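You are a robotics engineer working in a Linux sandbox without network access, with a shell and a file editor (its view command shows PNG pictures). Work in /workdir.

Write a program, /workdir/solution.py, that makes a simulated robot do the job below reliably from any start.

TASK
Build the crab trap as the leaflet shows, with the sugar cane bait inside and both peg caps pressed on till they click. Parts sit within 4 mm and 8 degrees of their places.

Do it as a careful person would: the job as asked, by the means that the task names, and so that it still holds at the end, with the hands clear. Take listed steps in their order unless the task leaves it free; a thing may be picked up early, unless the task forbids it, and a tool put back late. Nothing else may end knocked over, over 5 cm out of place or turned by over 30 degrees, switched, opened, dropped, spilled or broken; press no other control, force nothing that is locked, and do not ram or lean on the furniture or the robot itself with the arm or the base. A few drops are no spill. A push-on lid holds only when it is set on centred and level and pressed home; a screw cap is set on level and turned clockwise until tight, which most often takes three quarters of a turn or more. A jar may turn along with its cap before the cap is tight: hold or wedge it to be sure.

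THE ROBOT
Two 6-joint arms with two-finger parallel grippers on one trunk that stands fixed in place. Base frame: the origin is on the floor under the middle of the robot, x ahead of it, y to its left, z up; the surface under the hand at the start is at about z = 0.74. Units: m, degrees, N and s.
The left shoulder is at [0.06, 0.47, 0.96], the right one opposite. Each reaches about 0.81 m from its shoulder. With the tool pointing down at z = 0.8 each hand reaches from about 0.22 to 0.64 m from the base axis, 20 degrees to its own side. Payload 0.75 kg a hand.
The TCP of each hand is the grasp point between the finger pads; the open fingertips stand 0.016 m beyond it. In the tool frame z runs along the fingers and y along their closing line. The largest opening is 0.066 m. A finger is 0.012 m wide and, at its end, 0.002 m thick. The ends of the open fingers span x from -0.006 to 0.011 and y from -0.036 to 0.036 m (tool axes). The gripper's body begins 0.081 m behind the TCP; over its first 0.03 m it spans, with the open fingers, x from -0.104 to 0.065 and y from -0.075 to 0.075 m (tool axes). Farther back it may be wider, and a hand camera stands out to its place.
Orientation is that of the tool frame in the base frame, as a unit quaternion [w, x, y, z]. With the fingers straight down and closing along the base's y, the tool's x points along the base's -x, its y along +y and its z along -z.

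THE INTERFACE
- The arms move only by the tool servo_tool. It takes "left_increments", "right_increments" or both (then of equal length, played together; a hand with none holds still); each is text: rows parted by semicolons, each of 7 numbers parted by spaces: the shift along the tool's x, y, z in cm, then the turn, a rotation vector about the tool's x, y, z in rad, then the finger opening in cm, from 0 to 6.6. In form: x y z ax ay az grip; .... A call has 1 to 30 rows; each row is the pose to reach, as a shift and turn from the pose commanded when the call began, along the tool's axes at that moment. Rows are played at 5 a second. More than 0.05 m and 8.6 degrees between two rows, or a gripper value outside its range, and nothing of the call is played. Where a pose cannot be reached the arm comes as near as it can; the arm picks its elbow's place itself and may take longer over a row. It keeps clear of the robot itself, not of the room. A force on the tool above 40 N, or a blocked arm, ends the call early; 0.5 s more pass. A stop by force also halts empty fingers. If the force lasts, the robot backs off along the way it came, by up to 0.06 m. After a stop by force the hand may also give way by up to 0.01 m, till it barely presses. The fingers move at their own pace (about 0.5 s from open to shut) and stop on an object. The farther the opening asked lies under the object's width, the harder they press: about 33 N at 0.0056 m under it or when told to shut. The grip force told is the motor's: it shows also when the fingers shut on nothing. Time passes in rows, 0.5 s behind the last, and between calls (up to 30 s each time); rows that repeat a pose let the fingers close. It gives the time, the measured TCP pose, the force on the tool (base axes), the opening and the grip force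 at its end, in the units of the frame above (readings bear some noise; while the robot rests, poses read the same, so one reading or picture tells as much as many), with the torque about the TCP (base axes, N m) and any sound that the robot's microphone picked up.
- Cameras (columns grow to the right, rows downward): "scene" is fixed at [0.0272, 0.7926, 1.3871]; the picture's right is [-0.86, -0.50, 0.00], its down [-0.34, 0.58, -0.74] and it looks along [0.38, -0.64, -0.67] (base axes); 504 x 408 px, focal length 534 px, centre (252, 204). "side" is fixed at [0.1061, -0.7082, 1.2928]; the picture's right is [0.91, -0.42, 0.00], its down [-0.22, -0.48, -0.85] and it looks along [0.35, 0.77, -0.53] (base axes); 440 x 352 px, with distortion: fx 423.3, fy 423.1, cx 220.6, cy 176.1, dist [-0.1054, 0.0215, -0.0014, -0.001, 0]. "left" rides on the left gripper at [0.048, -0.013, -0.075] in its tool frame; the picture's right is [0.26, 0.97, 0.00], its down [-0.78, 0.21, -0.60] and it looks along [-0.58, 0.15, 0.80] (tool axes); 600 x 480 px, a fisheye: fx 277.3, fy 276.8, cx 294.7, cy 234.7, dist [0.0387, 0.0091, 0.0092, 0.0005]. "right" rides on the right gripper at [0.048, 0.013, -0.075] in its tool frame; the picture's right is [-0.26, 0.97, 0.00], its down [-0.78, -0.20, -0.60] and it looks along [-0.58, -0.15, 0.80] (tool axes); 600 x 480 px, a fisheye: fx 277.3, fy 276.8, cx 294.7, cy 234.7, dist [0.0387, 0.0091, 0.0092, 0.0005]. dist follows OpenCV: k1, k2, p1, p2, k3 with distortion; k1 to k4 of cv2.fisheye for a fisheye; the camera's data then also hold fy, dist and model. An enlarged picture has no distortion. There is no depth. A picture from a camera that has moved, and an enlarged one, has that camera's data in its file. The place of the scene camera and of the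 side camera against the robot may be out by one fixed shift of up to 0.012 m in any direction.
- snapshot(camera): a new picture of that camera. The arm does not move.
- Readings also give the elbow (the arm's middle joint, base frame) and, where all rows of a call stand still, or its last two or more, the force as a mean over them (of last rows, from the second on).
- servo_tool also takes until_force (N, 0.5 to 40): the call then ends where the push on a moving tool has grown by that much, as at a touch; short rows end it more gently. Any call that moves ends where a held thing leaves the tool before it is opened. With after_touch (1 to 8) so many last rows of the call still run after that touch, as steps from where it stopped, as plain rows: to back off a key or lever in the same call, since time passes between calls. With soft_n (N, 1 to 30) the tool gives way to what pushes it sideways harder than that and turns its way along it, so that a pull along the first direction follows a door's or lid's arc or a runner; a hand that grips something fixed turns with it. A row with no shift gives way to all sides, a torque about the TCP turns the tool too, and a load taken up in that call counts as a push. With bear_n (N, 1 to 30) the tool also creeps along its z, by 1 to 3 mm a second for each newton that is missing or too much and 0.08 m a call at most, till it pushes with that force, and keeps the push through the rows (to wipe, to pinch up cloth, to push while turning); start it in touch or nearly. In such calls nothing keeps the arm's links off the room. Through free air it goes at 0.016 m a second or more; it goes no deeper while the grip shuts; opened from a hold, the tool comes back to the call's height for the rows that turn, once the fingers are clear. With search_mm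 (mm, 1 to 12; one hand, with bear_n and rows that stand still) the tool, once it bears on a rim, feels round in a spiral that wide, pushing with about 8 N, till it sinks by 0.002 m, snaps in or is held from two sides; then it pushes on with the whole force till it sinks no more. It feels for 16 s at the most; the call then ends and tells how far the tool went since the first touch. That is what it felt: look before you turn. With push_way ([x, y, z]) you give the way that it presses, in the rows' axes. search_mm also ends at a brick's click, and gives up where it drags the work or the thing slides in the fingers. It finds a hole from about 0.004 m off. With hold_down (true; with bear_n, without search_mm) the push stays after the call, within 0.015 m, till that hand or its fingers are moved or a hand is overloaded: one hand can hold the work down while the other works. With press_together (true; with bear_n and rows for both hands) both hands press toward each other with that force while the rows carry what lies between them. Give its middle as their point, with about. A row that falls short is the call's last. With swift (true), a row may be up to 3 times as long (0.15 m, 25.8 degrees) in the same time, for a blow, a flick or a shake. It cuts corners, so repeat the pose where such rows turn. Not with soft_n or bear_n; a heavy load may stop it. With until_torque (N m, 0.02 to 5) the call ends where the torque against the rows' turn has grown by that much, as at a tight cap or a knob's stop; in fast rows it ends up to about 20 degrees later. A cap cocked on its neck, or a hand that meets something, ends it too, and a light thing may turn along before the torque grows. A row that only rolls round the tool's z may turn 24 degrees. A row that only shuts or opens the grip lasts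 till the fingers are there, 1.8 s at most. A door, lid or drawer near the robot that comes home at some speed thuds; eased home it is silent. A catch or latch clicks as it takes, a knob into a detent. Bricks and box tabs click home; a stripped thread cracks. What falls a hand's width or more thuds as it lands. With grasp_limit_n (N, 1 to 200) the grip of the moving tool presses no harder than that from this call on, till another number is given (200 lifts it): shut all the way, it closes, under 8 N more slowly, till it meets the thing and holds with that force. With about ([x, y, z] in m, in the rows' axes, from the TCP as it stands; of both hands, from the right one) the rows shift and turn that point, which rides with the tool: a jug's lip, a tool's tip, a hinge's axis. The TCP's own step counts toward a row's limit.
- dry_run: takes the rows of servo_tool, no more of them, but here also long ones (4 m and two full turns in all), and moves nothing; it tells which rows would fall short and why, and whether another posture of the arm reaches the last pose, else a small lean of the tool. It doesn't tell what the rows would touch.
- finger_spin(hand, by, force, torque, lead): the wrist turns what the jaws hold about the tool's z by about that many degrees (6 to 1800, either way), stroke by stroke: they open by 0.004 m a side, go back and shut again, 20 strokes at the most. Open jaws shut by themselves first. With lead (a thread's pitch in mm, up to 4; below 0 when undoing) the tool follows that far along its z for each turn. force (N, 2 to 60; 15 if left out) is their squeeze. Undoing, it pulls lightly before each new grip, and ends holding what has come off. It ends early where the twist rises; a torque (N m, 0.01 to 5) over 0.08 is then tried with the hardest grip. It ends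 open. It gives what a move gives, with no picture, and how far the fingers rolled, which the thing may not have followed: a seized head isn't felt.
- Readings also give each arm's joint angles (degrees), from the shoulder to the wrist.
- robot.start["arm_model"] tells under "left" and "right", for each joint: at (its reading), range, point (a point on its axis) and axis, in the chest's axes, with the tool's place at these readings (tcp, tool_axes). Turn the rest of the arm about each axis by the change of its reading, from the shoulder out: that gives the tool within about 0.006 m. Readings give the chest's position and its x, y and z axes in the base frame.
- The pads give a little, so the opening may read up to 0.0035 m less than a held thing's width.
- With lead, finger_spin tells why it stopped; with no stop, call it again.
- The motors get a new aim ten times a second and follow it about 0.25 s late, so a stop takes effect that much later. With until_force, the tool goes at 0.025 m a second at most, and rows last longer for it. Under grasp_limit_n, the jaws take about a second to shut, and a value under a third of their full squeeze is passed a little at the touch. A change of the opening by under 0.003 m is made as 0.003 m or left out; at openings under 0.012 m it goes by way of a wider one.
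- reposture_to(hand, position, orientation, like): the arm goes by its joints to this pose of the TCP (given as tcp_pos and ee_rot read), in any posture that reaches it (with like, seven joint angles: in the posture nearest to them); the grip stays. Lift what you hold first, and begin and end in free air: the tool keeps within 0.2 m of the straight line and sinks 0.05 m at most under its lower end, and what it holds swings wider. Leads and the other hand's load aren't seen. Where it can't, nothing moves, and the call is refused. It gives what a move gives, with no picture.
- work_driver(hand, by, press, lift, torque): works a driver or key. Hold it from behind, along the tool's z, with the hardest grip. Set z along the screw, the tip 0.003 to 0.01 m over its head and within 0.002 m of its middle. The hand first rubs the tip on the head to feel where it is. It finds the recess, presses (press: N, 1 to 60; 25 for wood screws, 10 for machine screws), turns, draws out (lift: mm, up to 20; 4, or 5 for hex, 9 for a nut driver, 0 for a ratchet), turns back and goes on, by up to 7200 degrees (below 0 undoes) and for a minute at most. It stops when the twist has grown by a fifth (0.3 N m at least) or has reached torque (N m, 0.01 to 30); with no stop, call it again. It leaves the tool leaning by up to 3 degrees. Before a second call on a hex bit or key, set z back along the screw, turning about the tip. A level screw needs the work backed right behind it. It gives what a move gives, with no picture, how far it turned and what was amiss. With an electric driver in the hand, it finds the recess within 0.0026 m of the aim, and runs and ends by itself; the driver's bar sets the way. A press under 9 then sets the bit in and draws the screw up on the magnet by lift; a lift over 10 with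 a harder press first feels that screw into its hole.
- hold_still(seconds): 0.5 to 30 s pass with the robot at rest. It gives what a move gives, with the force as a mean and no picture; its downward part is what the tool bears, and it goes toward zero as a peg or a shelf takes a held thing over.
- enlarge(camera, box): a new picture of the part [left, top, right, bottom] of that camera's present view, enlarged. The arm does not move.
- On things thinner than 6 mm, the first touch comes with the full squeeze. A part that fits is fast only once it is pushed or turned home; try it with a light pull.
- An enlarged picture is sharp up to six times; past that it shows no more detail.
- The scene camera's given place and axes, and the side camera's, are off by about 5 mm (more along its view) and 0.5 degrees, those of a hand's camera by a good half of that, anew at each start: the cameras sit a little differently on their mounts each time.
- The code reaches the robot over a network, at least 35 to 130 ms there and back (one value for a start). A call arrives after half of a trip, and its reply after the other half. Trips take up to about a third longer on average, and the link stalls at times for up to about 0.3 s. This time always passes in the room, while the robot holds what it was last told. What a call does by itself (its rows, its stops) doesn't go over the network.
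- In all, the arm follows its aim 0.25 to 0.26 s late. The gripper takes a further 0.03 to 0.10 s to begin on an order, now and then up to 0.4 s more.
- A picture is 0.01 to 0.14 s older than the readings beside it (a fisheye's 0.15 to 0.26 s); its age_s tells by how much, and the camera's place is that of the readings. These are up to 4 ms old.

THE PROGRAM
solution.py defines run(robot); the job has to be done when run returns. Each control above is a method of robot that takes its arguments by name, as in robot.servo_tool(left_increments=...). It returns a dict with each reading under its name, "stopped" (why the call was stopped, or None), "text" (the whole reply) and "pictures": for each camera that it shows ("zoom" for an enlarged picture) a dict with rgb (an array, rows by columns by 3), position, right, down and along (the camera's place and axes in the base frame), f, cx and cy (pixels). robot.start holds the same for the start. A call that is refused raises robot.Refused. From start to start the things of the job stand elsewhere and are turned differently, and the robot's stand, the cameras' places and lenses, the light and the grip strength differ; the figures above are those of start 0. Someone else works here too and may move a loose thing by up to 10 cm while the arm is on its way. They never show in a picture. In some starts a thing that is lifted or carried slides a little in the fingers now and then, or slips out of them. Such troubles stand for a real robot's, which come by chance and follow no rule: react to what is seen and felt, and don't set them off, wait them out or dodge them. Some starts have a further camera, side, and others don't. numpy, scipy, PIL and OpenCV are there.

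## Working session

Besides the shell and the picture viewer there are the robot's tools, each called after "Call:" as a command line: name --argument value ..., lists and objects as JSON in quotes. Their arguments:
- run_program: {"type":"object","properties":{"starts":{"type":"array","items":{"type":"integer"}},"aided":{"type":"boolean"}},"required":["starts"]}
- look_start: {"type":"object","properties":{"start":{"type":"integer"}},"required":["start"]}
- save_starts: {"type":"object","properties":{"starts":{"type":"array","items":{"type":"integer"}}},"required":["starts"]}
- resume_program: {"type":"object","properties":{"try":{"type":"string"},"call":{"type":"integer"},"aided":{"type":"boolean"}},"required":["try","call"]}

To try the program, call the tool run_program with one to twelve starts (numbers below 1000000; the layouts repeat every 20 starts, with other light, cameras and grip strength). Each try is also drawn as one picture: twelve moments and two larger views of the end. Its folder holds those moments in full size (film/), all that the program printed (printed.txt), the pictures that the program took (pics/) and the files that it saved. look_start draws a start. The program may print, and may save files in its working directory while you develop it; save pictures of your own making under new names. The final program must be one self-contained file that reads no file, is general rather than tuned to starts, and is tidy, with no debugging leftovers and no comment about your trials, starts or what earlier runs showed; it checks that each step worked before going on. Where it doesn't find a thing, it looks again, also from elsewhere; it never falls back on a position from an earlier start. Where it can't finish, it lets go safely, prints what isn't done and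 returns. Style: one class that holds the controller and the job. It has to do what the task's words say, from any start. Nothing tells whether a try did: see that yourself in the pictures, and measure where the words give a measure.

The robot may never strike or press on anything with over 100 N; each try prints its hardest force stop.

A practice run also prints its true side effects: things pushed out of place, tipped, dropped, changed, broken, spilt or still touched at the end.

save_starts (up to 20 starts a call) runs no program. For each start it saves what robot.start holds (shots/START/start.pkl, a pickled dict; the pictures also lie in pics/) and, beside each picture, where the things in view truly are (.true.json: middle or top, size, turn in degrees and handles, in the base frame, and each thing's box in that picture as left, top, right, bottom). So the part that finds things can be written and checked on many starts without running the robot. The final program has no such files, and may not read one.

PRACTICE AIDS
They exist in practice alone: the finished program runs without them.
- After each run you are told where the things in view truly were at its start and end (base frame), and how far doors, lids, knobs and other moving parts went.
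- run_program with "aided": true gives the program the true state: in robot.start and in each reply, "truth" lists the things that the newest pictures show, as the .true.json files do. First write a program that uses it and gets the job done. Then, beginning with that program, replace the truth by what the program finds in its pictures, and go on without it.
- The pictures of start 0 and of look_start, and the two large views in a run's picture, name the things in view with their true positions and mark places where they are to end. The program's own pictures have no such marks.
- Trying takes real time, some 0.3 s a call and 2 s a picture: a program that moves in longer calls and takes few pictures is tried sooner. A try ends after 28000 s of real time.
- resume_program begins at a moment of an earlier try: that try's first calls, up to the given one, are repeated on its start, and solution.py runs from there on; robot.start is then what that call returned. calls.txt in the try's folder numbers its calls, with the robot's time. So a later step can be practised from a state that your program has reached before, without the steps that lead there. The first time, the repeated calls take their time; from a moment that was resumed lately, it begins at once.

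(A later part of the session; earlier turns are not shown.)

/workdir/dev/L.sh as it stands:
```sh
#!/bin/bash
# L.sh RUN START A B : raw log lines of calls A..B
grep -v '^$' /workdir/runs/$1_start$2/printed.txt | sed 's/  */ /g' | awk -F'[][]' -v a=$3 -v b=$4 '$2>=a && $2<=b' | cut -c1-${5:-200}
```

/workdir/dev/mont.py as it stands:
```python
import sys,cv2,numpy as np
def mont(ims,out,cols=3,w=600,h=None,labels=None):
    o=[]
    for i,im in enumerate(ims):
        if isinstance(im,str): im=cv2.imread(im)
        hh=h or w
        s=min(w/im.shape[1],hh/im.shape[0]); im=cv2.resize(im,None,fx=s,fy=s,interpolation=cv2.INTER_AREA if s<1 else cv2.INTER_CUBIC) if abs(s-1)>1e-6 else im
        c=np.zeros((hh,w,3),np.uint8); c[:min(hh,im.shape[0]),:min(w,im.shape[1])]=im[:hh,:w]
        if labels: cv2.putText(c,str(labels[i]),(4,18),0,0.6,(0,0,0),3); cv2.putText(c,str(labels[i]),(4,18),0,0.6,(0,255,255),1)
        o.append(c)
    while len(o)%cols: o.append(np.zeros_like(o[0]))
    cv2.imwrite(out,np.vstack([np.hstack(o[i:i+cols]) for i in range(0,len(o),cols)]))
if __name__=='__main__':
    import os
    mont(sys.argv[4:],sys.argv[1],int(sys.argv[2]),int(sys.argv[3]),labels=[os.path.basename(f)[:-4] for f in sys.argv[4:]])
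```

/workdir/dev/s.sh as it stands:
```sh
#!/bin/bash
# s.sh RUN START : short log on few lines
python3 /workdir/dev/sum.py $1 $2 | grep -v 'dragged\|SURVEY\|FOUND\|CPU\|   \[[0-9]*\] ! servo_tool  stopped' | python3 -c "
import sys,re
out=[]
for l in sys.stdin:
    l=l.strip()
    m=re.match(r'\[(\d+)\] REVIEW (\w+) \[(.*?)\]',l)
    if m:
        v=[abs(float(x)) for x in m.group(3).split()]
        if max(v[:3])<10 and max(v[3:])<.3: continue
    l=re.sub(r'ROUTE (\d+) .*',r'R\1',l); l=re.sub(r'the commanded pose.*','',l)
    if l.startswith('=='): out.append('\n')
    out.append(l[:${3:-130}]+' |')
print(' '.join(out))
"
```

Call:
run_program --starts '[148,146,155,166,168,175,150,151,147,149,153,154]' --aided true

```text
start 148: the program ran to its end; ended at 792 s after 567 calls; force stops 0; side effects: none; picture: runs/037_start148/film.png
truly, at the start (base frame, m): trap frame middle [0.51, 0.146, 0.806], turned -84.0 degrees; sugar cane bait middle [0.377, 0.147, 0.76], turned -23.0 degrees; side board middle [0.438, -0.135, 0.785], turned -90.0 degrees; side board middle [0.5, -0.135, 0.785], turned -90.0 degrees; wire grille middle [0.562, -0.077, 0.785], turned 0.0 degrees; trap roof middle [0.54, 0.423, 0.753], turned -90.0 degrees; drop door middle [0.562, -0.193, 0.818], turned 0.0 degrees; lever rest middle [0.317, 0.285, 0.771], turned -149.0 degrees; trap lever middle [0.436, 0.419, 0.764], turned -90.0 degrees; trigger stick middle [0.38, 0.377, 0.807], turned -90.0 degrees; peg cap middle [0.328, 0.392, 0.75], turned -52.0 degrees; peg cap middle [0.434, 0.56, 0.75], turned 8.0 degrees; hummingbird feeder leaflet middle [0.721, -0.067, 0.873], turned 90.0 degrees
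truly, at the end (base frame, m): trap frame middle [0.332, -0.097, 0.806], turned -91.0 degrees; sugar cane bait middle [0.333, -0.035, 0.776], turned 26.0 degrees; side board middle [0.285, -0.095, 0.793], turned -91.0 degrees; side board middle [0.379, -0.098, 0.793], turned 89.0 degrees; wire grille middle [0.334, 0.015, 0.793], turned -91.0 degrees; trap roof middle [0.332, -0.083, 0.844], turned -91.0 degrees; drop door middle [0.329, -0.209, 0.826], turned -91.0 degrees; lever rest middle [0.331, -0.097, 0.868], turned 88.0 degrees; trap lever middle [0.331, -0.127, 0.888], turned -91.0 degrees; trigger stick middle [0.333, -0.036, 0.855], turned -177.0 degrees; peg cap middle [0.381, 0.014, 0.851], turned 51.0 degrees; peg cap middle [0.287, 0.016, 0.851], turned 4.0 degrees; mainsail middle [0.616, -0.527, 0.851], turned 90.0 degrees; brass thumb nut middle [0.397, 0.65, 0.757], turned -90.0 degrees; brass thumb nut middle [0.45, 0.65, 0.757], turned -90.0 degrees; brass thumb nut middle [0.503, 0.65, 0.757], turned -90.0 degrees

start 146: the program ran to its end; ended at 815 s after 603 calls; force stops 0; side effects: none; picture: runs/037_start146/film.png
truly, at the start (base frame, m): trap frame middle [0.509, 0.132, 0.806], turned -95.0 degrees; sugar cane bait middle [0.358, 0.235, 0.76], turned -106.0 degrees; side board middle [0.438, -0.135, 0.785], turned -90.0 degrees; side board middle [0.5, -0.135, 0.785], turned -90.0 degrees; wire grille middle [0.562, -0.077, 0.785], turned 0.0 degrees; trap roof middle [0.532, 0.492, 0.753], turned 96.0 degrees; drop door middle [0.562, -0.193, 0.818], turned 0.0 degrees; lever rest middle [0.327, 0.472, 0.771], turned -169.0 degrees; trap lever middle [0.436, 0.419, 0.764], turned -90.0 degrees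; trigger stick middle [0.38, 0.377, 0.807], turned -90.0 degrees; peg cap middle [0.319, 0.284, 0.75], turned -57.0 degrees; peg cap middle [0.356, 0.582, 0.75], turned 40.0 degrees; crab trap leaflet middle [0.719, 0.357, 0.873], turned -90.0 degrees; hummingbird feeder leaflet middle [0.721, -0.067, 0.873], turned 90.0 degrees; brass thumb nut middle [0.397, 0.65, 0.757], turned -90.0 degrees; brass thumb nut middle [0.45, 0.65, 0.757], turned -90.0 degrees
truly, at the end (base frame, m): trap frame middle [0.327, -0.081, 0.806], turned -91.0 degrees; sugar cane bait middle [0.329, -0.018, 0.776], turned -141.0 degrees; side board middle [0.28, -0.08, 0.793], turned -91.0 degrees; side board middle [0.375, -0.081, 0.793], turned 89.0 degrees; wire grille middle [0.33, 0.031, 0.793], turned -91.0 degrees; trap roof middle [0.327, -0.067, 0.844], turned -91.0 degrees; drop door middle [0.326, -0.193, 0.826], turned -91.0 degrees; lever rest middle [0.327, -0.08, 0.868], turned 89.0 degrees; trap lever middle [0.327, -0.11, 0.888], turned -91.0 degrees; trigger stick middle [0.33, -0.019, 0.855], turned 167.0 degrees; peg cap middle [0.282, 0.032, 0.851], turned -129.0 degrees; peg cap middle [0.376, 0.03, 0.851], turned -21.0 degrees; mainsail middle [0.617, -0.527, 0.851], turned 90.0 degrees; brass thumb nut middle [0.397, 0.65, 0.757], turned -90.0 degrees; brass thumb nut middle [0.45, 0.65, 0.757], turned -90.0 degrees; brass thumb nut middle [0.503, 0.65, 0.757], turned -90.0 degrees

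start 155: the program ran to its end; ended at 532 s after 312 calls; force stops 0; side effects: none; picture: runs/037_start155/film.png
truly, at the start (base frame, m): trap frame middle [0.511, 0.091, 0.806], turned 163.0 degrees; sugar cane bait middle [0.521, 0.246, 0.76], turned 48.0 degrees; side board middle [0.488, -0.135, 0.785], turned -90.0 degrees; side board middle [0.55, -0.135, 0.785], turned -90.0 degrees; wire grille middle [0.612, -0.077, 0.785], turned 0.0 degrees; trap roof middle [0.587, 0.409, 0.753], turned -89.0 degrees; drop door middle [0.612, -0.193, 0.818], turned 0.0 degrees; lever rest middle [0.38, 0.543, 0.771], turned -70.0 degrees; trap lever middle [0.486, 0.419, 0.764], turned -90.0 degrees; trigger stick middle [0.43, 0.377, 0.807], turned -90.0 degrees; peg cap middle [0.625, 0.555, 0.75], turned 21.0 degrees; peg cap middle [0.377, 0.49, 0.75], turned -29.0 degrees
truly, at the end (base frame, m): trap frame middle [0.374, -0.036, 0.806], turned -90.0 degrees; sugar cane bait middle [0.373, 0.026, 0.776], turned 130.0 degrees; side board middle [0.327, -0.035, 0.793], turned -90.0 degrees; side board middle [0.421, -0.035, 0.793], turned 91.0 degrees; wire grille middle [0.612, -0.077, 0.785], turned 0.0 degrees; trap roof middle [0.587, 0.409, 0.753], turned -89.0 degrees; drop door middle [0.612, -0.193, 0.818], turned 0.0 degrees; lever rest middle [0.38, 0.543, 0.771], turned -70.0 degrees; trap lever middle [0.486, 0.419, 0.764], turned -90.0 degrees; trigger stick middle [0.43, 0.377, 0.807], turned -90.0 degrees; peg cap middle [0.625, 0.555, 0.75], turned 21.0 degrees; peg cap middle [0.377, 0.49, 0.75], turned -29.0 degrees; brass thumb nut middle [0.447, 0.65, 0.757], turned -90.0 degrees; mainsail middle [0.666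, -0.527, 0.851], turned 90.0 degrees; brass thumb nut middle [0.5, 0.65, 0.757], turned -90.0 degrees

start 166: the program ran to its end; ended at 795 s after 577 calls; force stops 0; side effects: none; picture: runs/037_start166/film.png
truly, at the start (base frame, m): trap frame middle [0.509, 0.132, 0.806], turned -95.0 degrees; sugar cane bait middle [0.359, 0.235, 0.76], turned -106.0 degrees; side board middle [0.438, -0.135, 0.785], turned -90.0 degrees; side board middle [0.5, -0.135, 0.785], turned -90.0 degrees; wire grille middle [0.562, -0.077, 0.785], turned 0.0 degrees; trap roof middle [0.532, 0.491, 0.753], turned 96.0 degrees; drop door middle [0.562, -0.193, 0.818], turned 0.0 degrees; lever rest middle [0.327, 0.472, 0.771], turned -169.0 degrees; trap lever middle [0.436, 0.419, 0.764], turned -90.0 degrees; trigger stick middle [0.38, 0.377, 0.807], turned -90.0 degrees; peg cap middle [0.319, 0.284, 0.75], turned -57.0 degrees; peg cap middle [0.356, 0.582, 0.75], turned 40.0 degrees; crab trap leaflet middle [0.719, 0.357, 0.873], turned -90.0 degrees
truly, at the end (base frame, m): trap frame middle [0.323, -0.063, 0.806], turned -89.0 degrees; sugar cane bait middle [0.321, -0.001, 0.776], turned -162.0 degrees; side board middle [0.276, -0.063, 0.793], turned -89.0 degrees; side board middle [0.37, -0.061, 0.793], turned 91.0 degrees; wire grille middle [0.321, 0.049, 0.793], turned -89.0 degrees; trap roof middle [0.322, -0.05, 0.844], turned -89.0 degrees; drop door middle [0.325, -0.175, 0.826], turned -89.0 degrees; lever rest middle [0.322, -0.063, 0.868], turned 91.0 degrees; trap lever middle [0.323, -0.095, 0.888], turned -89.0 degrees; trigger stick middle [0.323, -0.002, 0.855], turned -169.0 degrees; peg cap middle [0.274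, 0.048, 0.851], turned -98.0 degrees; peg cap middle [0.368, 0.05, 0.851], turned -35.0 degrees; mainsail middle [0.616, -0.527, 0.851], turned 90.0 degrees; brass thumb nut middle [0.397, 0.65, 0.757], turned -90.0 degrees; brass thumb nut middle [0.45, 0.65, 0.757], turned -90.0 degrees; brass thumb nut middle [0.503, 0.65, 0.757], turned -90.0 degrees

start 168: the program ran to its end; ended at 864 s after 561 calls; force stops 0; side effects: none; picture: runs/037_start168/film.png
truly, at the start (base frame, m): trap frame middle [0.51, 0.146, 0.806], turned -84.0 degrees; sugar cane bait middle [0.377, 0.147, 0.76], turned -23.0 degrees; side board middle [0.438, -0.135, 0.785], turned -90.0 degrees; side board middle [0.5, -0.135, 0.785], turned -90.0 degrees; wire grille middle [0.562, -0.077, 0.785], turned 0.0 degrees; trap roof middle [0.54, 0.423, 0.753], turned -90.0 degrees; drop door middle [0.562, -0.193, 0.818], turned 0.0 degrees; lever rest middle [0.317, 0.285, 0.771], turned -149.0 degrees; trap lever middle [0.436, 0.419, 0.764], turned -90.0 degrees; trigger stick middle [0.38, 0.377, 0.807], turned -90.0 degrees; peg cap middle [0.328, 0.392, 0.75], turned -52.0 degrees; peg cap middle [0.434, 0.56, 0.75], turned 8.0 degrees; hummingbird feeder leaflet middle [0.721, -0.067, 0.873], turned 90.0 degrees
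truly, at the end (base frame, m): trap frame middle [0.332, -0.097, 0.806], turned -92.0 degrees; sugar cane bait middle [0.335, -0.036, 0.776], turned -60.0 degrees; side board middle [0.285, -0.095, 0.793], turned -92.0 degrees; side board middle [0.38, -0.1, 0.793], turned 88.0 degrees; wire grille middle [0.336, 0.015, 0.793], turned -92.0 degrees; trap roof middle [0.332, -0.084, 0.844], turned -92.0 degrees; drop door middle [0.328, -0.21, 0.826], turned -92.0 degrees; lever rest middle [0.332, -0.097, 0.868], turned 88.0 degrees; trap lever middle [0.331, -0.129, 0.888], turned -92.0 degrees; trigger stick middle [0.335, -0.037, 0.855], turned -176.0 degrees; peg cap middle [0.383, 0.013, 0.851], turned 51.0 degrees; peg cap middle [0.289, 0.016, 0.851], turned 3.0 degrees; brass thumb nut middle [0.397, 0.65, 0.757], turned -90.0 degrees; mainsail middle [0.617, -0.527, 0.851], turned 90.0 degrees; brass thumb nut middle [0.45, 0.65, 0.757], turned -90.0 degrees; brass thumb nut middle [0.503, 0.65, 0.757], turned -90.0 degrees

start 175: the program ran to its end; ended at 789 s after 547 calls; force stops 0; side effects: none; picture: runs/037_start175/film.png
truly, at the start (base frame, m): trap frame middle [0.511, 0.091, 0.806], turned 163.0 degrees; sugar cane bait middle [0.521, 0.246, 0.76], turned 48.0 degrees; side board middle [0.488, -0.135, 0.785], turned -90.0 degrees; side board middle [0.55, -0.135, 0.785], turned -90.0 degrees; wire grille middle [0.612, -0.077, 0.785], turned 0.0 degrees; trap roof middle [0.587, 0.409, 0.753], turned -89.0 degrees; drop door middle [0.612, -0.193, 0.818], turned 0.0 degrees; lever rest middle [0.38, 0.543, 0.771], turned -70.0 degrees; trap lever middle [0.486, 0.419, 0.764], turned -90.0 degrees; trigger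 stick middle [0.43, 0.377, 0.807], turned -90.0 degrees; peg cap middle [0.625, 0.555, 0.75], turned 21.0 degrees; peg cap middle [0.377, 0.49, 0.75], turned -29.0 degrees
truly, at the end (base frame, m): trap frame middle [0.398, -0.085, 0.806], turned -88.0 degrees; sugar cane bait middle [0.397, -0.023, 0.776], turned 127.0 degrees; side board middle [0.351, -0.086, 0.793], turned -88.0 degrees; side board middle [0.445, -0.083, 0.793], turned -88.0 degrees; wire grille middle [0.396, 0.027, 0.793], turned -89.0 degrees; trap roof middle [0.397, -0.071, 0.844], turned -88.0 degrees; drop door middle [0.402, -0.198, 0.826], turned -89.0 degrees; lever rest middle [0.398, -0.085, 0.868], turned -89.0 degrees; trap lever middle [0.399, -0.115, 0.888], turned -87.0 degrees; trigger stick middle [0.394, -0.023, 0.856], turned -179.0 degrees; peg cap middle [0.348, 0.025, 0.851], turned -50.0 degrees; peg cap middle [0.442, 0.028, 0.851], turned -113.0 degrees; brass thumb nut middle [0.447, 0.65, 0.757], turned -90.0 degrees; mainsail middle [0.666, -0.527, 0.851], turned 90.0 degrees; brass thumb nut middle [0.5, 0.65, 0.757], turned -90.0 degrees

start 150: the program ran to its end; ended at 997 s after 538 calls; force stops 0; side effects: none; picture: runs/037_start150/film.png
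truly, at the start (base frame, m): trap frame middle [0.365, -0.082, 0.806], turned -6.0 degrees; sugar cane bait middle [0.459, 0.046, 0.76], turned 165.0 degrees; side board middle [0.338, -0.335, 0.785], turned -90.0 degrees; side board middle [0.4, -0.335, 0.785], turned -90.0 degrees; wire grille middle [0.462, -0.277, 0.785], turned 0.0 degrees; trap roof middle [0.441, 0.196, 0.753], turned -90.0 degrees; drop door middle [0.462, -0.393, 0.818], turned 0.0 degrees; lever rest middle [0.25, 0.085, 0.771], turned 4.0 degrees; trap lever middle [0.337, 0.221, 0.764], turned -90.0 degrees; trigger stick middle [0.28, 0.177, 0.807], turned -90.0 degrees; peg cap middle [0.345, 0.023, 0.75], turned -111.0 degrees; peg cap middle [0.213, 0.298, 0.75], turned -28.0 degrees; crab trap leaflet middle [0.619, 0.157, 0.873], turned -90.0 degrees; hummingbird feeder leaflet middle [0.621, -0.267, 0.873], turned 90.0 degrees
truly, at the end (base frame, m): trap frame middle [0.366, -0.097, 0.806], turned 0.0 degrees; sugar cane bait middle [0.206, -0.126, 0.752], turned -79.0 degrees; side board middle [0.338, -0.335, 0.785], turned -90.0 degrees; side board middle [0.4, -0.335, 0.785], turned -90.0 degrees; wire grille middle [0.462, -0.277, 0.785], turned 0.0 degrees; trap roof middle [0.441, 0.196, 0.753], turned -90.0 degrees; drop door middle [0.462, -0.393, 0.818], turned 0.0 degrees; lever rest middle [0.25, 0.085, 0.771], turned 4.0 degrees; trap lever middle [0.337, 0.221, 0.764], turned -90.0 degrees; trigger stick middle [0.28, 0.177, 0.807], turned -90.0 degrees; peg cap middle [0.345, 0.023, 0.75], turned -111.0 degrees; peg cap middle [0.213, 0.298, 0.75], turned -28.0 degrees; brass thumb nut middle [0.297, 0.45, 0.757], turned -90.0 degrees; brass thumb nut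 middle [0.35, 0.45, 0.757], turned -90.0 degrees; cover batten middle [0.372, 0.522, 0.763], turned 0.0 degrees; brass thumb nut middle [0.403, 0.45, 0.757], turned -90.0 degrees

start 151: the program ran to its end; ended at 646 s after 484 calls; force stops 0; side effects: none; picture: runs/037_start151/film.png
truly, at the start (base frame, m): trap frame middle [0.315, 0.061, 0.806], turned 80.0 degrees; sugar cane bait middle [0.232, 0.308, 0.76], turned 156.0 degrees; side board middle [0.338, -0.235, 0.785], turned -90.0 degrees; side board middle [0.4, -0.235, 0.785], turned -90.0 degrees; wire grille middle [0.462, -0.177, 0.785], turned 0.0 degrees; trap roof middle [0.44, 0.323, 0.753], turned -90.0 degrees; drop door middle [0.462, -0.293, 0.818], turned 0.0 degrees; lever rest middle [0.342, 0.456, 0.771], turned -168.0 degrees; trap lever middle [0.336, 0.319, 0.764], turned -90.0 degrees; trigger stick middle [0.28, 0.277, 0.807], turned -90.0 degrees; peg cap middle [0.225, 0.361, 0.75], turned -69.0 degrees; peg cap middle [0.456, 0.134, 0.75], turned 33.0 degrees; crab trap leaflet middle [0.619, 0.257, 0.873], turned -90.0 degrees; hummingbird feeder leaflet middle [0.621, -0.167, 0.873], turned 90.0 degrees
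truly, at the end (base frame, m): trap frame middle [0.323, -0.001, 0.806], turned 1.0 degrees; sugar cane bait middle [0.26, -0.002, 0.776], turned 40.0 degrees; side board middle [0.325, -0.048, 0.793], turned -179.0 degrees; side board middle [0.322, 0.046, 0.793], turned 1.0 degrees; wire grille middle [0.211, -0.003, 0.793], turned 1.0 degrees; trap roof middle [0.31, -0.002, 0.844], turned 1.0 degrees; drop door middle [0.435, 0.001, 0.826], turned 1.0 degrees; lever rest middle [0.323, -0.001, 0.868], turned -179.0 degrees; trap lever middle [0.354, -0.001, 0.888], turned 1.0 degrees; trigger stick middle [0.261, -0.003, 0.855], turned -25.0 degrees; peg cap middle [0.21, 0.044, 0.851], turned -35.0 degrees; peg cap middle [0.212, -0.05, 0.851], turned 53.0 degrees; brass thumb nut middle [0.297, 0.55, 0.757], turned -90.0 degrees; mainsail middle [0.517, -0.627, 0.851], turned 90.0 degrees; brass thumb nut middle [0.35, 0.55, 0.757], turned -90.0 degrees; brass thumb nut middle [0.403, 0.55, 0.757], turned -90.0 degrees

start 147: the program ran to its end; ended at 745 s after 525 calls; force stops 0; side effects: none; picture: runs/037_start147/film.png
truly, at the start (base frame, m): trap frame middle [0.423, -0.009, 0.806], turned -80.0 degrees; sugar cane bait middle [0.3, 0.006, 0.76], turned -57.0 degrees; side board middle [0.388, -0.285, 0.785], turned -90.0 degrees; side board middle [0.45, -0.285, 0.785], turned -90.0 degrees; wire grille middle [0.512, -0.227, 0.785], turned 0.0 degrees; trap roof middle [0.493, 0.315, 0.753], turned -91.0 degrees; drop door middle [0.512, -0.343, 0.818], turned 0.0 degrees; lever rest middle [0.271, 0.123, 0.771], turned -154.0 degrees; trap lever middle [0.386, 0.269, 0.764], turned -90.0 degrees; trigger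 stick middle [0.33, 0.227, 0.807], turned -90.0 degrees; peg cap middle [0.27, 0.229, 0.75], turned 74.0 degrees; peg cap middle [0.278, 0.271, 0.75], turned 163.0 degrees; crab trap leaflet middle [0.669, 0.207, 0.873], turned -90.0 degrees; hummingbird feeder leaflet middle [0.671, -0.217, 0.873], turned 90.0 degrees; mainsail middle [0.566, -0.677, 0.851], turned 90.0 degrees
truly, at the end (base frame, m): trap frame middle [0.33, -0.023, 0.806], turned -66.0 degrees; sugar cane bait middle [0.305, 0.033, 0.776], turned -32.0 degrees; side board middle [0.287, -0.042, 0.793], turned -66.0 degrees; side board middle [0.373, -0.003, 0.793], turned 114.0 degrees; wire grille middle [0.285, 0.079, 0.793], turned 114.0 degrees; trap roof middle [0.326, -0.011, 0.844], turned -66.0 degrees; drop door middle [0.377, -0.125, 0.826], turned -66.0 degrees; lever rest middle [0.331, -0.023, 0.868], turned 114.0 degrees; trap lever middle [0.344, -0.052, 0.888], turned -66.0 degrees; trigger stick middle [0.305, 0.034, 0.855], turned -146.0 degrees; peg cap middle [0.327, 0.098, 0.851], turned 152.0 degrees; peg cap middle [0.242, 0.06, 0.851], turned 111.0 degrees; brass thumb nut middle [0.347, 0.5, 0.757], turned -90.0 degrees; brass thumb nut middle [0.4, 0.5, 0.757], turned -90.0 degrees; cover batten middle [0.422, 0.572, 0.763], turned 0.0 degrees; brass thumb nut middle [0.453, 0.5, 0.757], turned -90.0 degrees

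start 149: the program ran to its end; ended at 719 s after 515 calls; force stops 0; side effects: none; picture: runs/037_start149/film.png
truly, at the start (base frame, m): trap frame middle [0.43, 0.098, 0.806], turned 177.0 degrees; sugar cane bait middle [0.27, 0.137, 0.76], turned -51.0 degrees; side board middle [0.388, -0.235, 0.785], turned -90.0 degrees; side board middle [0.45, -0.235, 0.785], turned -90.0 degrees; wire grille middle [0.512, -0.177, 0.785], turned 0.0 degrees; trap roof middle [0.49, 0.323, 0.753], turned -90.0 degrees; drop door middle [0.512, -0.293, 0.818], turned 0.0 degrees; lever rest middle [0.259, 0.257, 0.771], turned -80.0 degrees; trap lever middle [0.386, 0.319, 0.764], turned -90.0 degrees; trigger stick middle [0.33, 0.277, 0.807], turned -90.0 degrees; peg cap middle [0.273, 0.418, 0.75], turned 158.0 degrees; peg cap middle [0.266, -0.002, 0.75], turned -33.0 degrees; hummingbird feeder leaflet middle [0.671, -0.167, 0.873], turned 90.0 degrees; crab trap leaflet middle [0.669, 0.257, 0.873], turned -90.0 degrees
truly, at the end (base frame, m): trap frame middle [0.34, 0.033, 0.806], turned 121.0 degrees; sugar cane bait middle [0.372, -0.019, 0.776], turned -131.0 degrees; side board middle [0.299, 0.009, 0.793], turned -59.0 degrees; side board middle [0.38, 0.057, 0.793], turned 121.0 degrees; wire grille middle [0.398, -0.063, 0.793], turned -59.0 degrees; trap roof middle [0.346, 0.022, 0.844], turned 121.0 degrees; drop door middle [0.282, 0.129, 0.826], turned -59.0 degrees; lever rest middle [0.339, 0.033, 0.868], turned -59.0 degrees; trap lever middle [0.323, 0.059, 0.888], turned 121.0 degrees; trigger stick middle [0.372, -0.02, 0.855], turned -134.0 degrees; peg cap middle [0.438, -0.039, 0.851], turned 56.0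 degrees; peg cap middle [0.357, -0.087, 0.851], turned -68.0 degrees; brass thumb nut middle [0.347, 0.55, 0.757], turned -90.0 degrees; brass thumb nut middle [0.4, 0.55, 0.757], turned -90.0 degrees; mainsail middle [0.567, -0.627, 0.851], turned 90.0 degrees; brass thumb nut middle [0.453, 0.55, 0.757], turned -90.0 degrees

start 153: the program ran to its end; ended at 730 s after 530 calls; force stops 0; side effects: none; picture: runs/037_start153/film.png
truly, at the start (base frame, m): trap frame middle [0.382, 0.04, 0.806], turned 58.0 degrees; sugar cane bait middle [0.214, 0.408, 0.76], turned 57.0 degrees; side board middle [0.338, -0.235, 0.785], turned -90.0 degrees; side board middle [0.4, -0.235, 0.785], turned -90.0 degrees; wire grille middle [0.462, -0.177, 0.785], turned 0.0 degrees; trap roof middle [0.44, 0.323, 0.753], turned -90.0 degrees; drop door middle [0.462, -0.293, 0.818], turned 0.0 degrees; lever rest middle [0.207, 0.24, 0.771], turned 146.0 degrees; trap lever middle [0.336, 0.319, 0.764], turned -90.0 degrees; trigger stick middle [0.28, 0.277, 0.807], turned -90.0 degrees; peg cap middle [0.229, 0.126, 0.75], turned 161.0 degrees; peg cap middle [0.224, 0.172, 0.75], turned 98.0 degrees; crab trap leaflet middle [0.619, 0.257, 0.873], turned -90.0 degrees; hummingbird feeder leaflet middle [0.621, -0.167, 0.873], turned 90.0 degrees
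truly, at the end (base frame, m): trap frame middle [0.322, 0.005, 0.806], turned 3.0 degrees; sugar cane bait middle [0.261, 0.001, 0.776], turned 34.0 degrees; side board middle [0.325, -0.042, 0.793], turned -178.0 degrees; side board middle [0.319, 0.051, 0.793], turned 3.0 degrees; wire grille middle [0.21, 0.0, 0.793], turned 2.0 degrees; trap roof middle [0.308, 0.005, 0.844], turned 3.0 degrees; drop door middle [0.434, 0.009, 0.826], turned 3.0 degrees; lever rest middle [0.321, 0.005, 0.868], turned 3.0 degrees; trap lever middle [0.353, 0.006, 0.888], turned 2.0 degrees; trigger stick middle [0.262, 0.001, 0.856], turned -91.0 degrees; peg cap middle [0.208, 0.046, 0.851], turned 130.0 degrees; peg cap middle [0.212, -0.047, 0.851], turned -91.0 degrees; brass thumb nut middle [0.297, 0.55, 0.757], turned -90.0 degrees; mainsail middle [0.517, -0.627, 0.851], turned 90.0 degrees; brass thumb nut middle [0.35, 0.55, 0.757], turned -90.0 degrees; brass thumb nut middle [0.403, 0.55, 0.757], turned -90.0 degrees

start 154: the program ran to its end; ended at 769 s after 567 calls; force stops 0; side effects: none; picture: runs/037_start154/film.png
truly, at the start (base frame, m): trap frame middle [0.437, -0.006, 0.806], turned -89.0 degrees; sugar cane bait middle [0.319, 0.101, 0.76], turned 95.0 degrees; side board middle [0.388, -0.285, 0.785], turned -90.0 degrees; side board middle [0.45, -0.285, 0.785], turned -90.0 degrees; wire grille middle [0.512, -0.227, 0.785], turned 0.0 degrees; trap roof middle [0.49, 0.313, 0.753], turned -88.0 degrees; drop door middle [0.512, -0.343, 0.818], turned 0.0 degrees; lever rest middle [0.262, 0.128, 0.771], turned -24.0 degrees; trap lever middle [0.386, 0.269, 0.764], turned -90.0 degrees; trigger stick middle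 [0.33, 0.227, 0.807], turned -90.0 degrees; peg cap middle [0.314, 0.424, 0.75], turned 100.0 degrees; peg cap middle [0.334, -0.087, 0.75], turned 178.0 degrees; hummingbird feeder leaflet middle [0.671, -0.217, 0.873], turned 90.0 degrees; mainsail middle [0.566, -0.677, 0.851], turned 90.0 degrees; foresail middle [0.694, -0.655, 0.837], turned 90.0 degrees
truly, at the end (base frame, m): trap frame middle [0.35, -0.005, 0.806], turned -53.0 degrees; sugar cane bait middle [0.311, 0.044, 0.776], turned 42.0 degrees; side board middle [0.313, -0.034, 0.793], turned -53.0 degrees; side board middle [0.387, 0.024, 0.793], turned 127.0 degrees; wire grille middle [0.282, 0.085, 0.793], turned 128.0 degrees; trap roof middle [0.343, 0.006, 0.844], turned -53.0 degrees; drop door middle [0.418, -0.093, 0.826], turned -53.0 degrees; lever rest middle [0.351, -0.005, 0.868], turned -53.0 degrees; trap lever middle [0.37, -0.029, 0.888], turned -53.0 degrees; trigger stick middle [0.313, 0.045, 0.855], turned -145.0 degrees; peg cap middle [0.319, 0.113, 0.851], turned 61.0 degrees; peg cap middle [0.245, 0.056, 0.851], turned 134.0 degrees; brass thumb nut middle [0.347, 0.5, 0.757], turned -90.0 degrees; brass thumb nut middle [0.4, 0.5, 0.757], turned -90.0 degrees; cover batten middle [0.422, 0.572, 0.763], turned 0.0 degrees; brass thumb nut middle [0.453, 0.5, 0.757], turned -90.0 degrees
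```

```bash
cd /workdir; for s in 155 150; do bash dev/s.sh 037 $s 170 | cut -c1-5000; done; python3 dev/errs.py 037
```

```text
 == 037_start155 | 15 bait l3 | [17] HOLE 551.4772 551.8319 | [19] HOLE 549.0687 544.0554 | r7 ok err [0.1 2.1 0.5] | [50] R16 | 77 board r1 r5 r7 ok | [127] R6 | 143 board r5 took [-0.7 -1.2 2.7 -0.1 0 0.2] r6 r8 {197 trap 757 0.52/0.8/4} ok [-0.6 -0.5 -6.6 -0.3 0 0.1] err [0.1 0.4 7] | [206] TROUBLE the board has not stayed in its seat | 206 board r1 | [208] TROUBLE the board is not where it was | {213 trap 448 0.59/0.8/3} | 228 board l1 | [230] TROUBLE the board is not where it was | 243 board r3 | [248] TROUBLE the board is not where it was | 260 board r4 | [263] TROUBLE the board is not where it was | 275 board l4 | [279] TROUBLE the board is not where it was | 289 board l6 | [292] TROUBLE the board is not where it was | 304 board r5 | [308] TROUBLE the board is not where it was | Stopped, because the board is not where it was. Not fitted: board, grille, roof, cap, cap, door, rest, lever, stick. |

 == 037_start150 | [26] REVIEW roof [-53.4 -4.5 0 0 0 0] 0.99 | [26] REVIEW cap [-55.6 -8.4 0 0 0 0] 0.97 | [29] REVIEW roof [52.2 6.8 0 0 0 0] 1.03 | [34] REVIEW bait [-56.4 -9.8 0 0 0 0] 1.01 | [38] REVIEW roof [-66.3 -14.4 0 0 0 -0.1] 1.01 | [41] REVIEW frame [51.7 7 0 0 0 0] 0.81 | [41] REVIEW roof [45.2 9.8 0 0 0 0] 0.92 | [41] REVIEW bait [52.5 8.8 0 0 0 0] 1.00 | [41] REVIEW cap [51.5 6 0 0 0 0] 1.07 | [46] REVIEW frame [-56.1 -7.9 0 0 0 0] 0.92 | [46] REVIEW roof [-52.6 -8.4 0 0 0 0] 0.99 | [46] REVIEW bait [-55.4 -8.7 0 0 0 0] 1.02 | [46] REVIEW cap [-54.7 -7.9 0 0 0 0] 1.08 | [51] REVIEW cap [55.1 8.4 0 0 0 0] 1.07 | [53] REVIEW frame [58.1 7.3 0 0 0 0] 0.79 | [53] REVIEW roof [37.1 2.2 0 0 0 0] 0.92 | [53] REVIEW bait [57.1 8.9 0 0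 0 0] 1.06 | [56] REVIEW frame [-58.4 -6 0 0 0 0] 0.91 | [56] REVIEW roof [-55.8 -8.6 0 0 0 0] 1.00 | [56] REVIEW cap [-56.5 -7.7 0 0 0 0] 1.06 | [59] REVIEW roof [55.9 8.9 0 0 0 0] 1.03 | [64] REVIEW bait [-57.5 -8.8 0 0 0 0] 1.02 | [69] REVIEW bait [56.9 9.2 0 0 0 0] 0.97 | [71] REVIEW cap [50.5 27.3 0 0 0 0] 1.08 | [76] REVIEW frame [-62.6 -7.3 0 0 0 -3.1] 0.91 | [76] REVIEW roof [-57 -8.3 0 0 0 0] 1.00 | [76] REVIEW bait [-58.5 -7.3 0 0 0 0] 0.99 | [76] REVIEW cap [-58 -6.6 0 0 0 0] 1.04 | [81] REVIEW cap [56 6.2 0 0 0 0] 1.05 | [84] REVIEW cap [-55.6 -7.1 0 0 0 0] 1.07 | 84 bait l1 | [87] REVIEW bait [54.6 6.6 0 0 0 0] 0.95 | [87] HOLE 607.1587 607.08545 | [87] TROUBLE the bait stands otherwise than it seemed | 89 bait l1 | [91] REVIEW roof [46.2 3.6 0 0 0 0] 1.03 | [91] HOLE 522.42505 522.91956 | [93] HOLE 513.6037 515.8325 | took [1.3 -0.5 -0.3 0 0.1 -4] r6 r18 r18 | [168] TROUBLE the left arm does not reach there | [170] TROUBLE the left arm does not reach there | [171] TROUBLE the left arm does not reach there | [172] TROUBLE the left arm does not reach there | 179 bait l1 | [181] REVIEW cap [55.7 4.3 0 0 0 0] 0.98 | [181] HOLE 522.7366 521.6205 | [183] HOLE 467.36322 442.7786 | r6 r18 r18 | [248] TROUBLE the bait does not go home | r6 r18 r18 {321 trap 601 0.21/0.4/4!!} ok(False) err [-98.1 -25.2 -23.5] | [327] REVIEW frame [58.7 4.1 0 0 0 0] 0.87 | {327 trap 626 0.25/0.3/9!!} | [330] REVIEW frame [-59.4 -5 0 0 0 0] 0.83 | [330] REVIEW cap [-57.2 -5.8 0 0 0 0] 1.02 | {330 trap 663 0.30/0.5/8!!} | [330] TROUBLE the bait has not stayed in its seat | [332] REVIEW rest [-54.6 -2.5 0 0 0 0] 0.99 | [337] REVIEW rest [56.4 -0.1 0 0 0 3.1] 1.01 | [337] REVIEW cap [58.1 1.7 0 0 0 0] 1.09 | [370] REVIEW cap [-57.8 -3.1 0 0 0 0] 1.06 | [373] REVIEW cap [58.4 3.3 0 0 0 0]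 1.09 | [373] TROUBLE the bait is nowhere to be seen | [376] REVIEW rest [-56.2 -1.2 0 0 0 0] 0.97 | [376] REVIEW cap [-57.2 -3 0 0 0 0] 1.07 | [381] REVIEW rest [56.6 0.3 0 0 0 0] 0.92 | [393] REVIEW cap [57 3 0 0 0 0] 1.10 | [398] REVIEW cap [-57.6 -3.5 0 0 0 0] 1.07 | [415] REVIEW cap [58.2 3.6 0 0 0 0] 1.09 | [415] TROUBLE the bait is nowhere to be seen | [418] REVIEW rest [-56 -1.2 0 0 0 0] 1.02 | [418] REVIEW cap [-57.2 -3.2 0 0 0 0] 1.08 | [435] REVIEW rest [56.7 2.1 0 0 0 0] 1.05 | [435] REVIEW cap [57 3.2 0 0 0 0] 1.11 | [450] REVIEW cap [-58 -3.4 0 0 0 0] 1.01 | [453] REVIEW cap [58.2 3.8 0 0 0 0] 1.08 | [453] TROUBLE the bait is nowhere to be seen | [456] REVIEW rest [-56.8 -1.5 0 0 0 0] 1.02 | [456] REVIEW cap [-56.7 -3.6 0 0 0 0] 1.09 | [461] REVIEW rest [56 -0.2 0 0 0 0] 0.99 | [461] REVIEW cap [56.7 1.5 0 0 0 0] 1.09 | [496] REVIEW cap [-57.8 -3.5 0 0 0 0] 1.00 | [499] REVIEW cap [58.2 3.8 0 0 0 0] 1.08 | [499] TROUBLE the bait is nowhere to be seen | [502] REVIEW rest [-55.9 -1.1 0 0 0 0] 1.02 | [502] REVIEW cap [-57.1 -3.2 0 0 0 0] 1.07 | [507] REVIEW rest [55.9 1 0 0 0 0] 0.87 | [519] REVIEW cap [56.9 2.8 0 0 0 0] 1.09 | [535] REVIEW frame [58 3.6 0 0 0 0] 0.93 | [537] TROUBLE the bait is nowhere to be seen | Stopped, because the bait is nowhere to be seen. Not fitted: bait, board, board, grille, roof, cap, cap, door, rest, lever, stick. |
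037_start146 
037_start147 
037_start148 
037_start149 
037_start151 
037_start153 stick[ 1.9 -0.9  1.5]/1
037_start154 
037_start166 
037_start168 
037_start175 stick[-0.1 -1.8  1.5]/3
bait 10 mean [ 0.1 -0.1  0.5  0. ] sd [0.7 0.9 0.  0. ] max 1.8
board1 10 mean [-0.1  0.2  0.5  0. ] sd [0.7 0.1 0.  0. ] max 1.3
board0 10 mean [-0.3  0.   0.5  0. ] sd [0.7 0.5 0.  0. ] max 1.7
grille 10 mean [0.3 0.4 0.5 0. ] sd [0.3 0.7 0.  0. ] max 2.0
roof 10 mean [ 0.1  0.1 -0.2  0. ] sd [0.6 0.7 0.  0. ] max 1.5
door 10 mean [-0.2  0.1  1.   0. ] sd [0.5 1.  0.  0. ] max 2.1
rest 10 mean [-0.   0.1 -0.7  0. ] sd [0.5 0.6 0.  0. ] max 1.2
lever 10 mean [-0.1  0.2 -0.5  0. ] sd [1.  0.8 0.  0. ] max 2.2
stick 10 mean [0.5 0.1 0.7 0.4] sd [0.8 1.  0.4 0.9] max 2.5
cap1 10 mean [0.5 0.4 0.2 0. ] sd [0.3 0.3 0.  0. ] max 1.3
cap0 10 mean [ 0.5 -0.2  0.2  0. ] sd [0.4 0.4 0.  0. ] max 1.3
```

```bash
cd /workdir; bash dev/L.sh 037 150 0 47 250; ls runs/037_start150 | head -30; python3 dev/mont.py /tmp/m.jpg 3 600 $(ls runs/037_start150/look_*.jpg | head -9)
```

```text
[5] LOOK l fingers 224 0.80/1.0/2 fingers 224 0.76/1.0/8 
[5] LOOK l 
[5] SURVEY missing ['tray', 'frame', 'roof', 'rack', 'board', 'board', 'door', 'grille', 'lever', 'stick', 'rest', 'bait', 'cap', 'cap']
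[7] LOOK l 
[7] LOOK l 
[7] SURVEY missing ['tray', 'frame', 'roof', 'rack', 'board', 'board', 'door', 'grille', 'lever', 'stick', 'rest', 'bait', 'cap', 'cap']
[10] LOOK r 
[10] LOOK r <tray 0.69/268 0.69/262> 
[10] SURVEY missing ['tray', 'frame', 'roof', 'rack', 'board', 'board', 'door', 'grille', 'lever', 'stick', 'rest', 'bait', 'cap', 'cap']
[12] LOOK r 
[12] LOOK r <tray 0.63/268> 
[12] SURVEY missing ['tray', 'frame', 'roof', 'rack', 'board', 'board', 'door', 'grille', 'lever', 'stick', 'rest', 'bait', 'cap', 'cap']
[14] LOOK r 
[14] LOOK r 
[14] SURVEY missing ['tray', 'frame', 'roof', 'rack', 'board', 'board', 'door', 'grille', 'lever', 'stick', 'rest', 'bait', 'cap', 'cap']
[17] LOOK l 
[17] LOOK l <tray 0.88/232 0.88/234> <roof 0.98/164 0.97/165> <lever 1.06/110 1.06/114> <stick 1.01/25 1.01/30> <bait 1.05/19 1.05/19> <cap 0.68/20L 0.62/19L> <cap 0.68/20L 0.62/19L> 
[17] SURVEY missing ['frame', 'rack', 'board', 'board', 'door', 'grille', 'rest', 'cap', 'cap']
[19] LOOK l <roof 0.99/210 0.99/210> <lever 1.00/117 1.00/117> <stick 1.03/40 1.03/40> <bait 1.05/24 1.05/24> 
[19] LOOK l <rack 0.84/153 0.84/152> <board 0.61/45> <board 0.61/45> <grille 0.73/58 0.68/63> <rest 1.04/39 1.04/39> <cap 1.09/18 1.09/18> <cap 1.03/17 1.03/17> 
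[19] SURVEY missing ['frame', 'board', 'board', 'door', 'grille']
[22] LOOK r rack 781 0.50/0.5/15!! (w 722 0.52/4) 
[22] LOOK r <board 0.94/97 0.93/96> <board 0.74/118 0.72/119> <door 0.93/75 0.92/75> <grille 0.89/99 0.88/98> 
[22] SURVEY missing ['frame', 'board']
[24] LOOK r rack 585 0.41/0.4/14!! (w 581 0.40/5) (w 117 0.79/17) <board 1.05/103 1.05/103> <door 0.86/60 0.86/58> <grille 0.95/72 0.95/72> 
[24] LOOK r 
[24] SURVEY missing ['frame', 'board']
[26] REVIEW roof [-53.4 -4.5 0 0 0 0] 0.99
[26] REVIEW grille [-1.3 -0.1 0 0 0 0] 0.85
[26] REVIEW cap [-55.6 -8.4 0 0 0 0] 0.97
[26] LOOK r rack 262 0.43/0.4/5!! (w 392 0.48/10) tray 109 0.38/0.5/9!! (w 133 0.47/9) roof 169 0.50/0.3/9!! (w 170 0.51/2) lever 37 0.42/0.0/10!! (w 40 0.42/2) stick 10 0.46/0.0/0!! grille 67 0.67/0.8/5 (w 67 0.71/1) rest 47 0.30/0.0/11!! (w 48 0.31
[26] LOOK r <frame 0.91/328 0.91/328> 
[26] SURVEY missing ['board', 'rest']
[29] REVIEW roof [52.2 6.8 0 0 0 0] 1.03
[29] LOOK l frame 36 0.41/1.0/1!! (w 59 0.49/17) roof 250 0.42/0.2/25!! (w 253 0.43/21) <roof 1.03/311 1.03/311> <lever 1.03/126 1.03/125> <bait 1.05/26 1.05/26> 
[29] LOOK l 
[29] SURVEY missing ['frame', 'board', 'rest']
[31] LOOK l <roof 1.05/297 1.05/297> <lever 1.10/134 1.10/134> <stick 0.98/28 0.98/29> <bait 1.04/30 1.04/30> 
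[31] LOOK l 
[31] SURVEY missing ['frame', 'board', 'rest']
[34] REVIEW bait [-56.4 -9.8 0 0 0 0] 1.01
[34] LOOK r rack 543 0.32/0.4/7!! (w 568 0.30/3) roof 115 0.42/0.3/2!! (w 118 0.42/6) board 122 0.51/1.0/2 (w 122 0.51/2) bait 28 0.20/0.0/3!! (w 28 0.46/20) <board 0.94/85 0.93/86> <door 0.94/77 0.94/77> <grille 0.82/92 0.81/92> <bait 1.01/30 1.01/3
[34] LOOK r 
[34] SURVEY missing ['frame', 'board', 'rest']
[36] LOOK r rack 393 0.46/0.6/8!! (w 307 0.49/4) roof 14 0.45/0.3/0!! (w 18 0.61/11) board 88 0.64/0.9/4 (w 88 0.80/3) <board 1.00/88 1.00/89> <door 1.00/88 1.00/89> <grille 0.89/89 0.89/89> 
[36] LOOK r 
[36] SURVEY missing ['frame', 'board', 'rest']
[38] REVIEW roof [-66.3 -14.4 0 0 0 -0.1] 1.01
[38] REVIEW board [0.6 -1.5 0 0 0 0] 0.89
[38] LOOK r rack 240 0.47/0.2/4!! (w 236 0.45/3) tray 44 0.25/0.2/2!! (w 47 0.53/6) roof 192 0.27/0.1/1!! (w 190 0.30/6) board 62 0.66/1.0/5 (w 62 0.74/2) lever 58 0.24/0.0/0!! (w 43 0.76/20) stick 22 0.22/0.3/2!! (w 21 0.26/1) <roof 1.01/165 1.01/16
[38] LOOK r <frame 0.90/470 0.75/419> 
[38] SURVEY missing ['board', 'rest']
[41] REVIEW frame [51.7 7 0 0 0 0] 0.81
[41] REVIEW roof [45.2 9.8 0 0 0 0] 0.92
[41] REVIEW bait [52.5 8.8 0 0 0 0] 1.00
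[41] REVIEW cap [51.5 6 0 0 0 0] 1.07
[41] LOOK l frame 312 0.29/0.6/9!! (w 324 0.41/15) rack 102 0.59/0.5/7 (w 107 0.54/2) tray 195 0.54/0.9/25 (w 207 0.56/2) roof 159 0.45/0.1/5!! (w 161 0.52/1) lever 114 0.64/1.0/38 (w 121 0.76/1) grille 51 0.54/0.1/0 (w 51 0.55/0) bait 22 0.22/0.0/0!
[41] LOOK l 
[41] SURVEY missing ['board', 'rest', 'cap']
[43] LOOK l frame 329 0.63/0.8/3 (w 329 0.63/1) rack 134 0.63/0.7/8 (w 131 0.65/0) tray 244 0.62/0.8/9 (w 248 0.64/0) roof 229 0.71/1.0/51!! (w 226 0.72/2) (w 111 0.79/0) grille 49 0.44/0.2/1!! (w 48 0.47/1) <frame 0.78/329 0.73/319> <roof 0.97/226 0
[43] LOOK l <rest 0.98/40 0.98/40> <cap 0.79/17 0.71/18L> 
[43] SURVEY missing ['board', 'cap']
[46] REVIEW frame [-56.1 -7.9 0 0 0 0] 0.92
[46] REVIEW roof [-52.6 -8.4 0 0 0 0] 0.99
[46] REVIEW bait [-55.4 -8.7 0 0 0 0] 1.02
[46] REVIEW cap [-54.7 -7.9 0 0 0 0] 1.08
[46] LOOK r frame 418 0.24/0.5/1!! (w 412 0.39/5) rack 245 0.50/0.5/3 (w 228 0.42/2) tray 171 0.19/0.3/1!! (w 168 0.38/6) roof 204 0.43/0.3/8!! (w 207 0.48/4) lever 89 0.21/0.0/0!! (w 90 0.38/2) stick 38 0.33/0.0/1!! (w 37 0.37/5) grille 71 0.62/0.6/
[46] LOOK r 
[46] SURVEY missing ['board', 'rest', 'cap']
calls.pkl
calls.txt
film
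film.png
fits.pkl
look_0005.jpg
look_0007.jpg
look_0010.jpg
look_0012.jpg
look_0014.jpg
look_0017.jpg
look_0019.jpg
look_0022.jpg
look_0024.jpg
look_0026.jpg
look_0029.jpg
look_0031.jpg
look_0034.jpg
look_0036.jpg
look_0038.jpg
look_0041.jpg
look_0043.jpg
look_0046.jpg
look_0048.jpg
look_0051.jpg
look_0053.jpg
look_0056.jpg
look_0059.jpg
look_0061.jpg
look_0064.jpg
```

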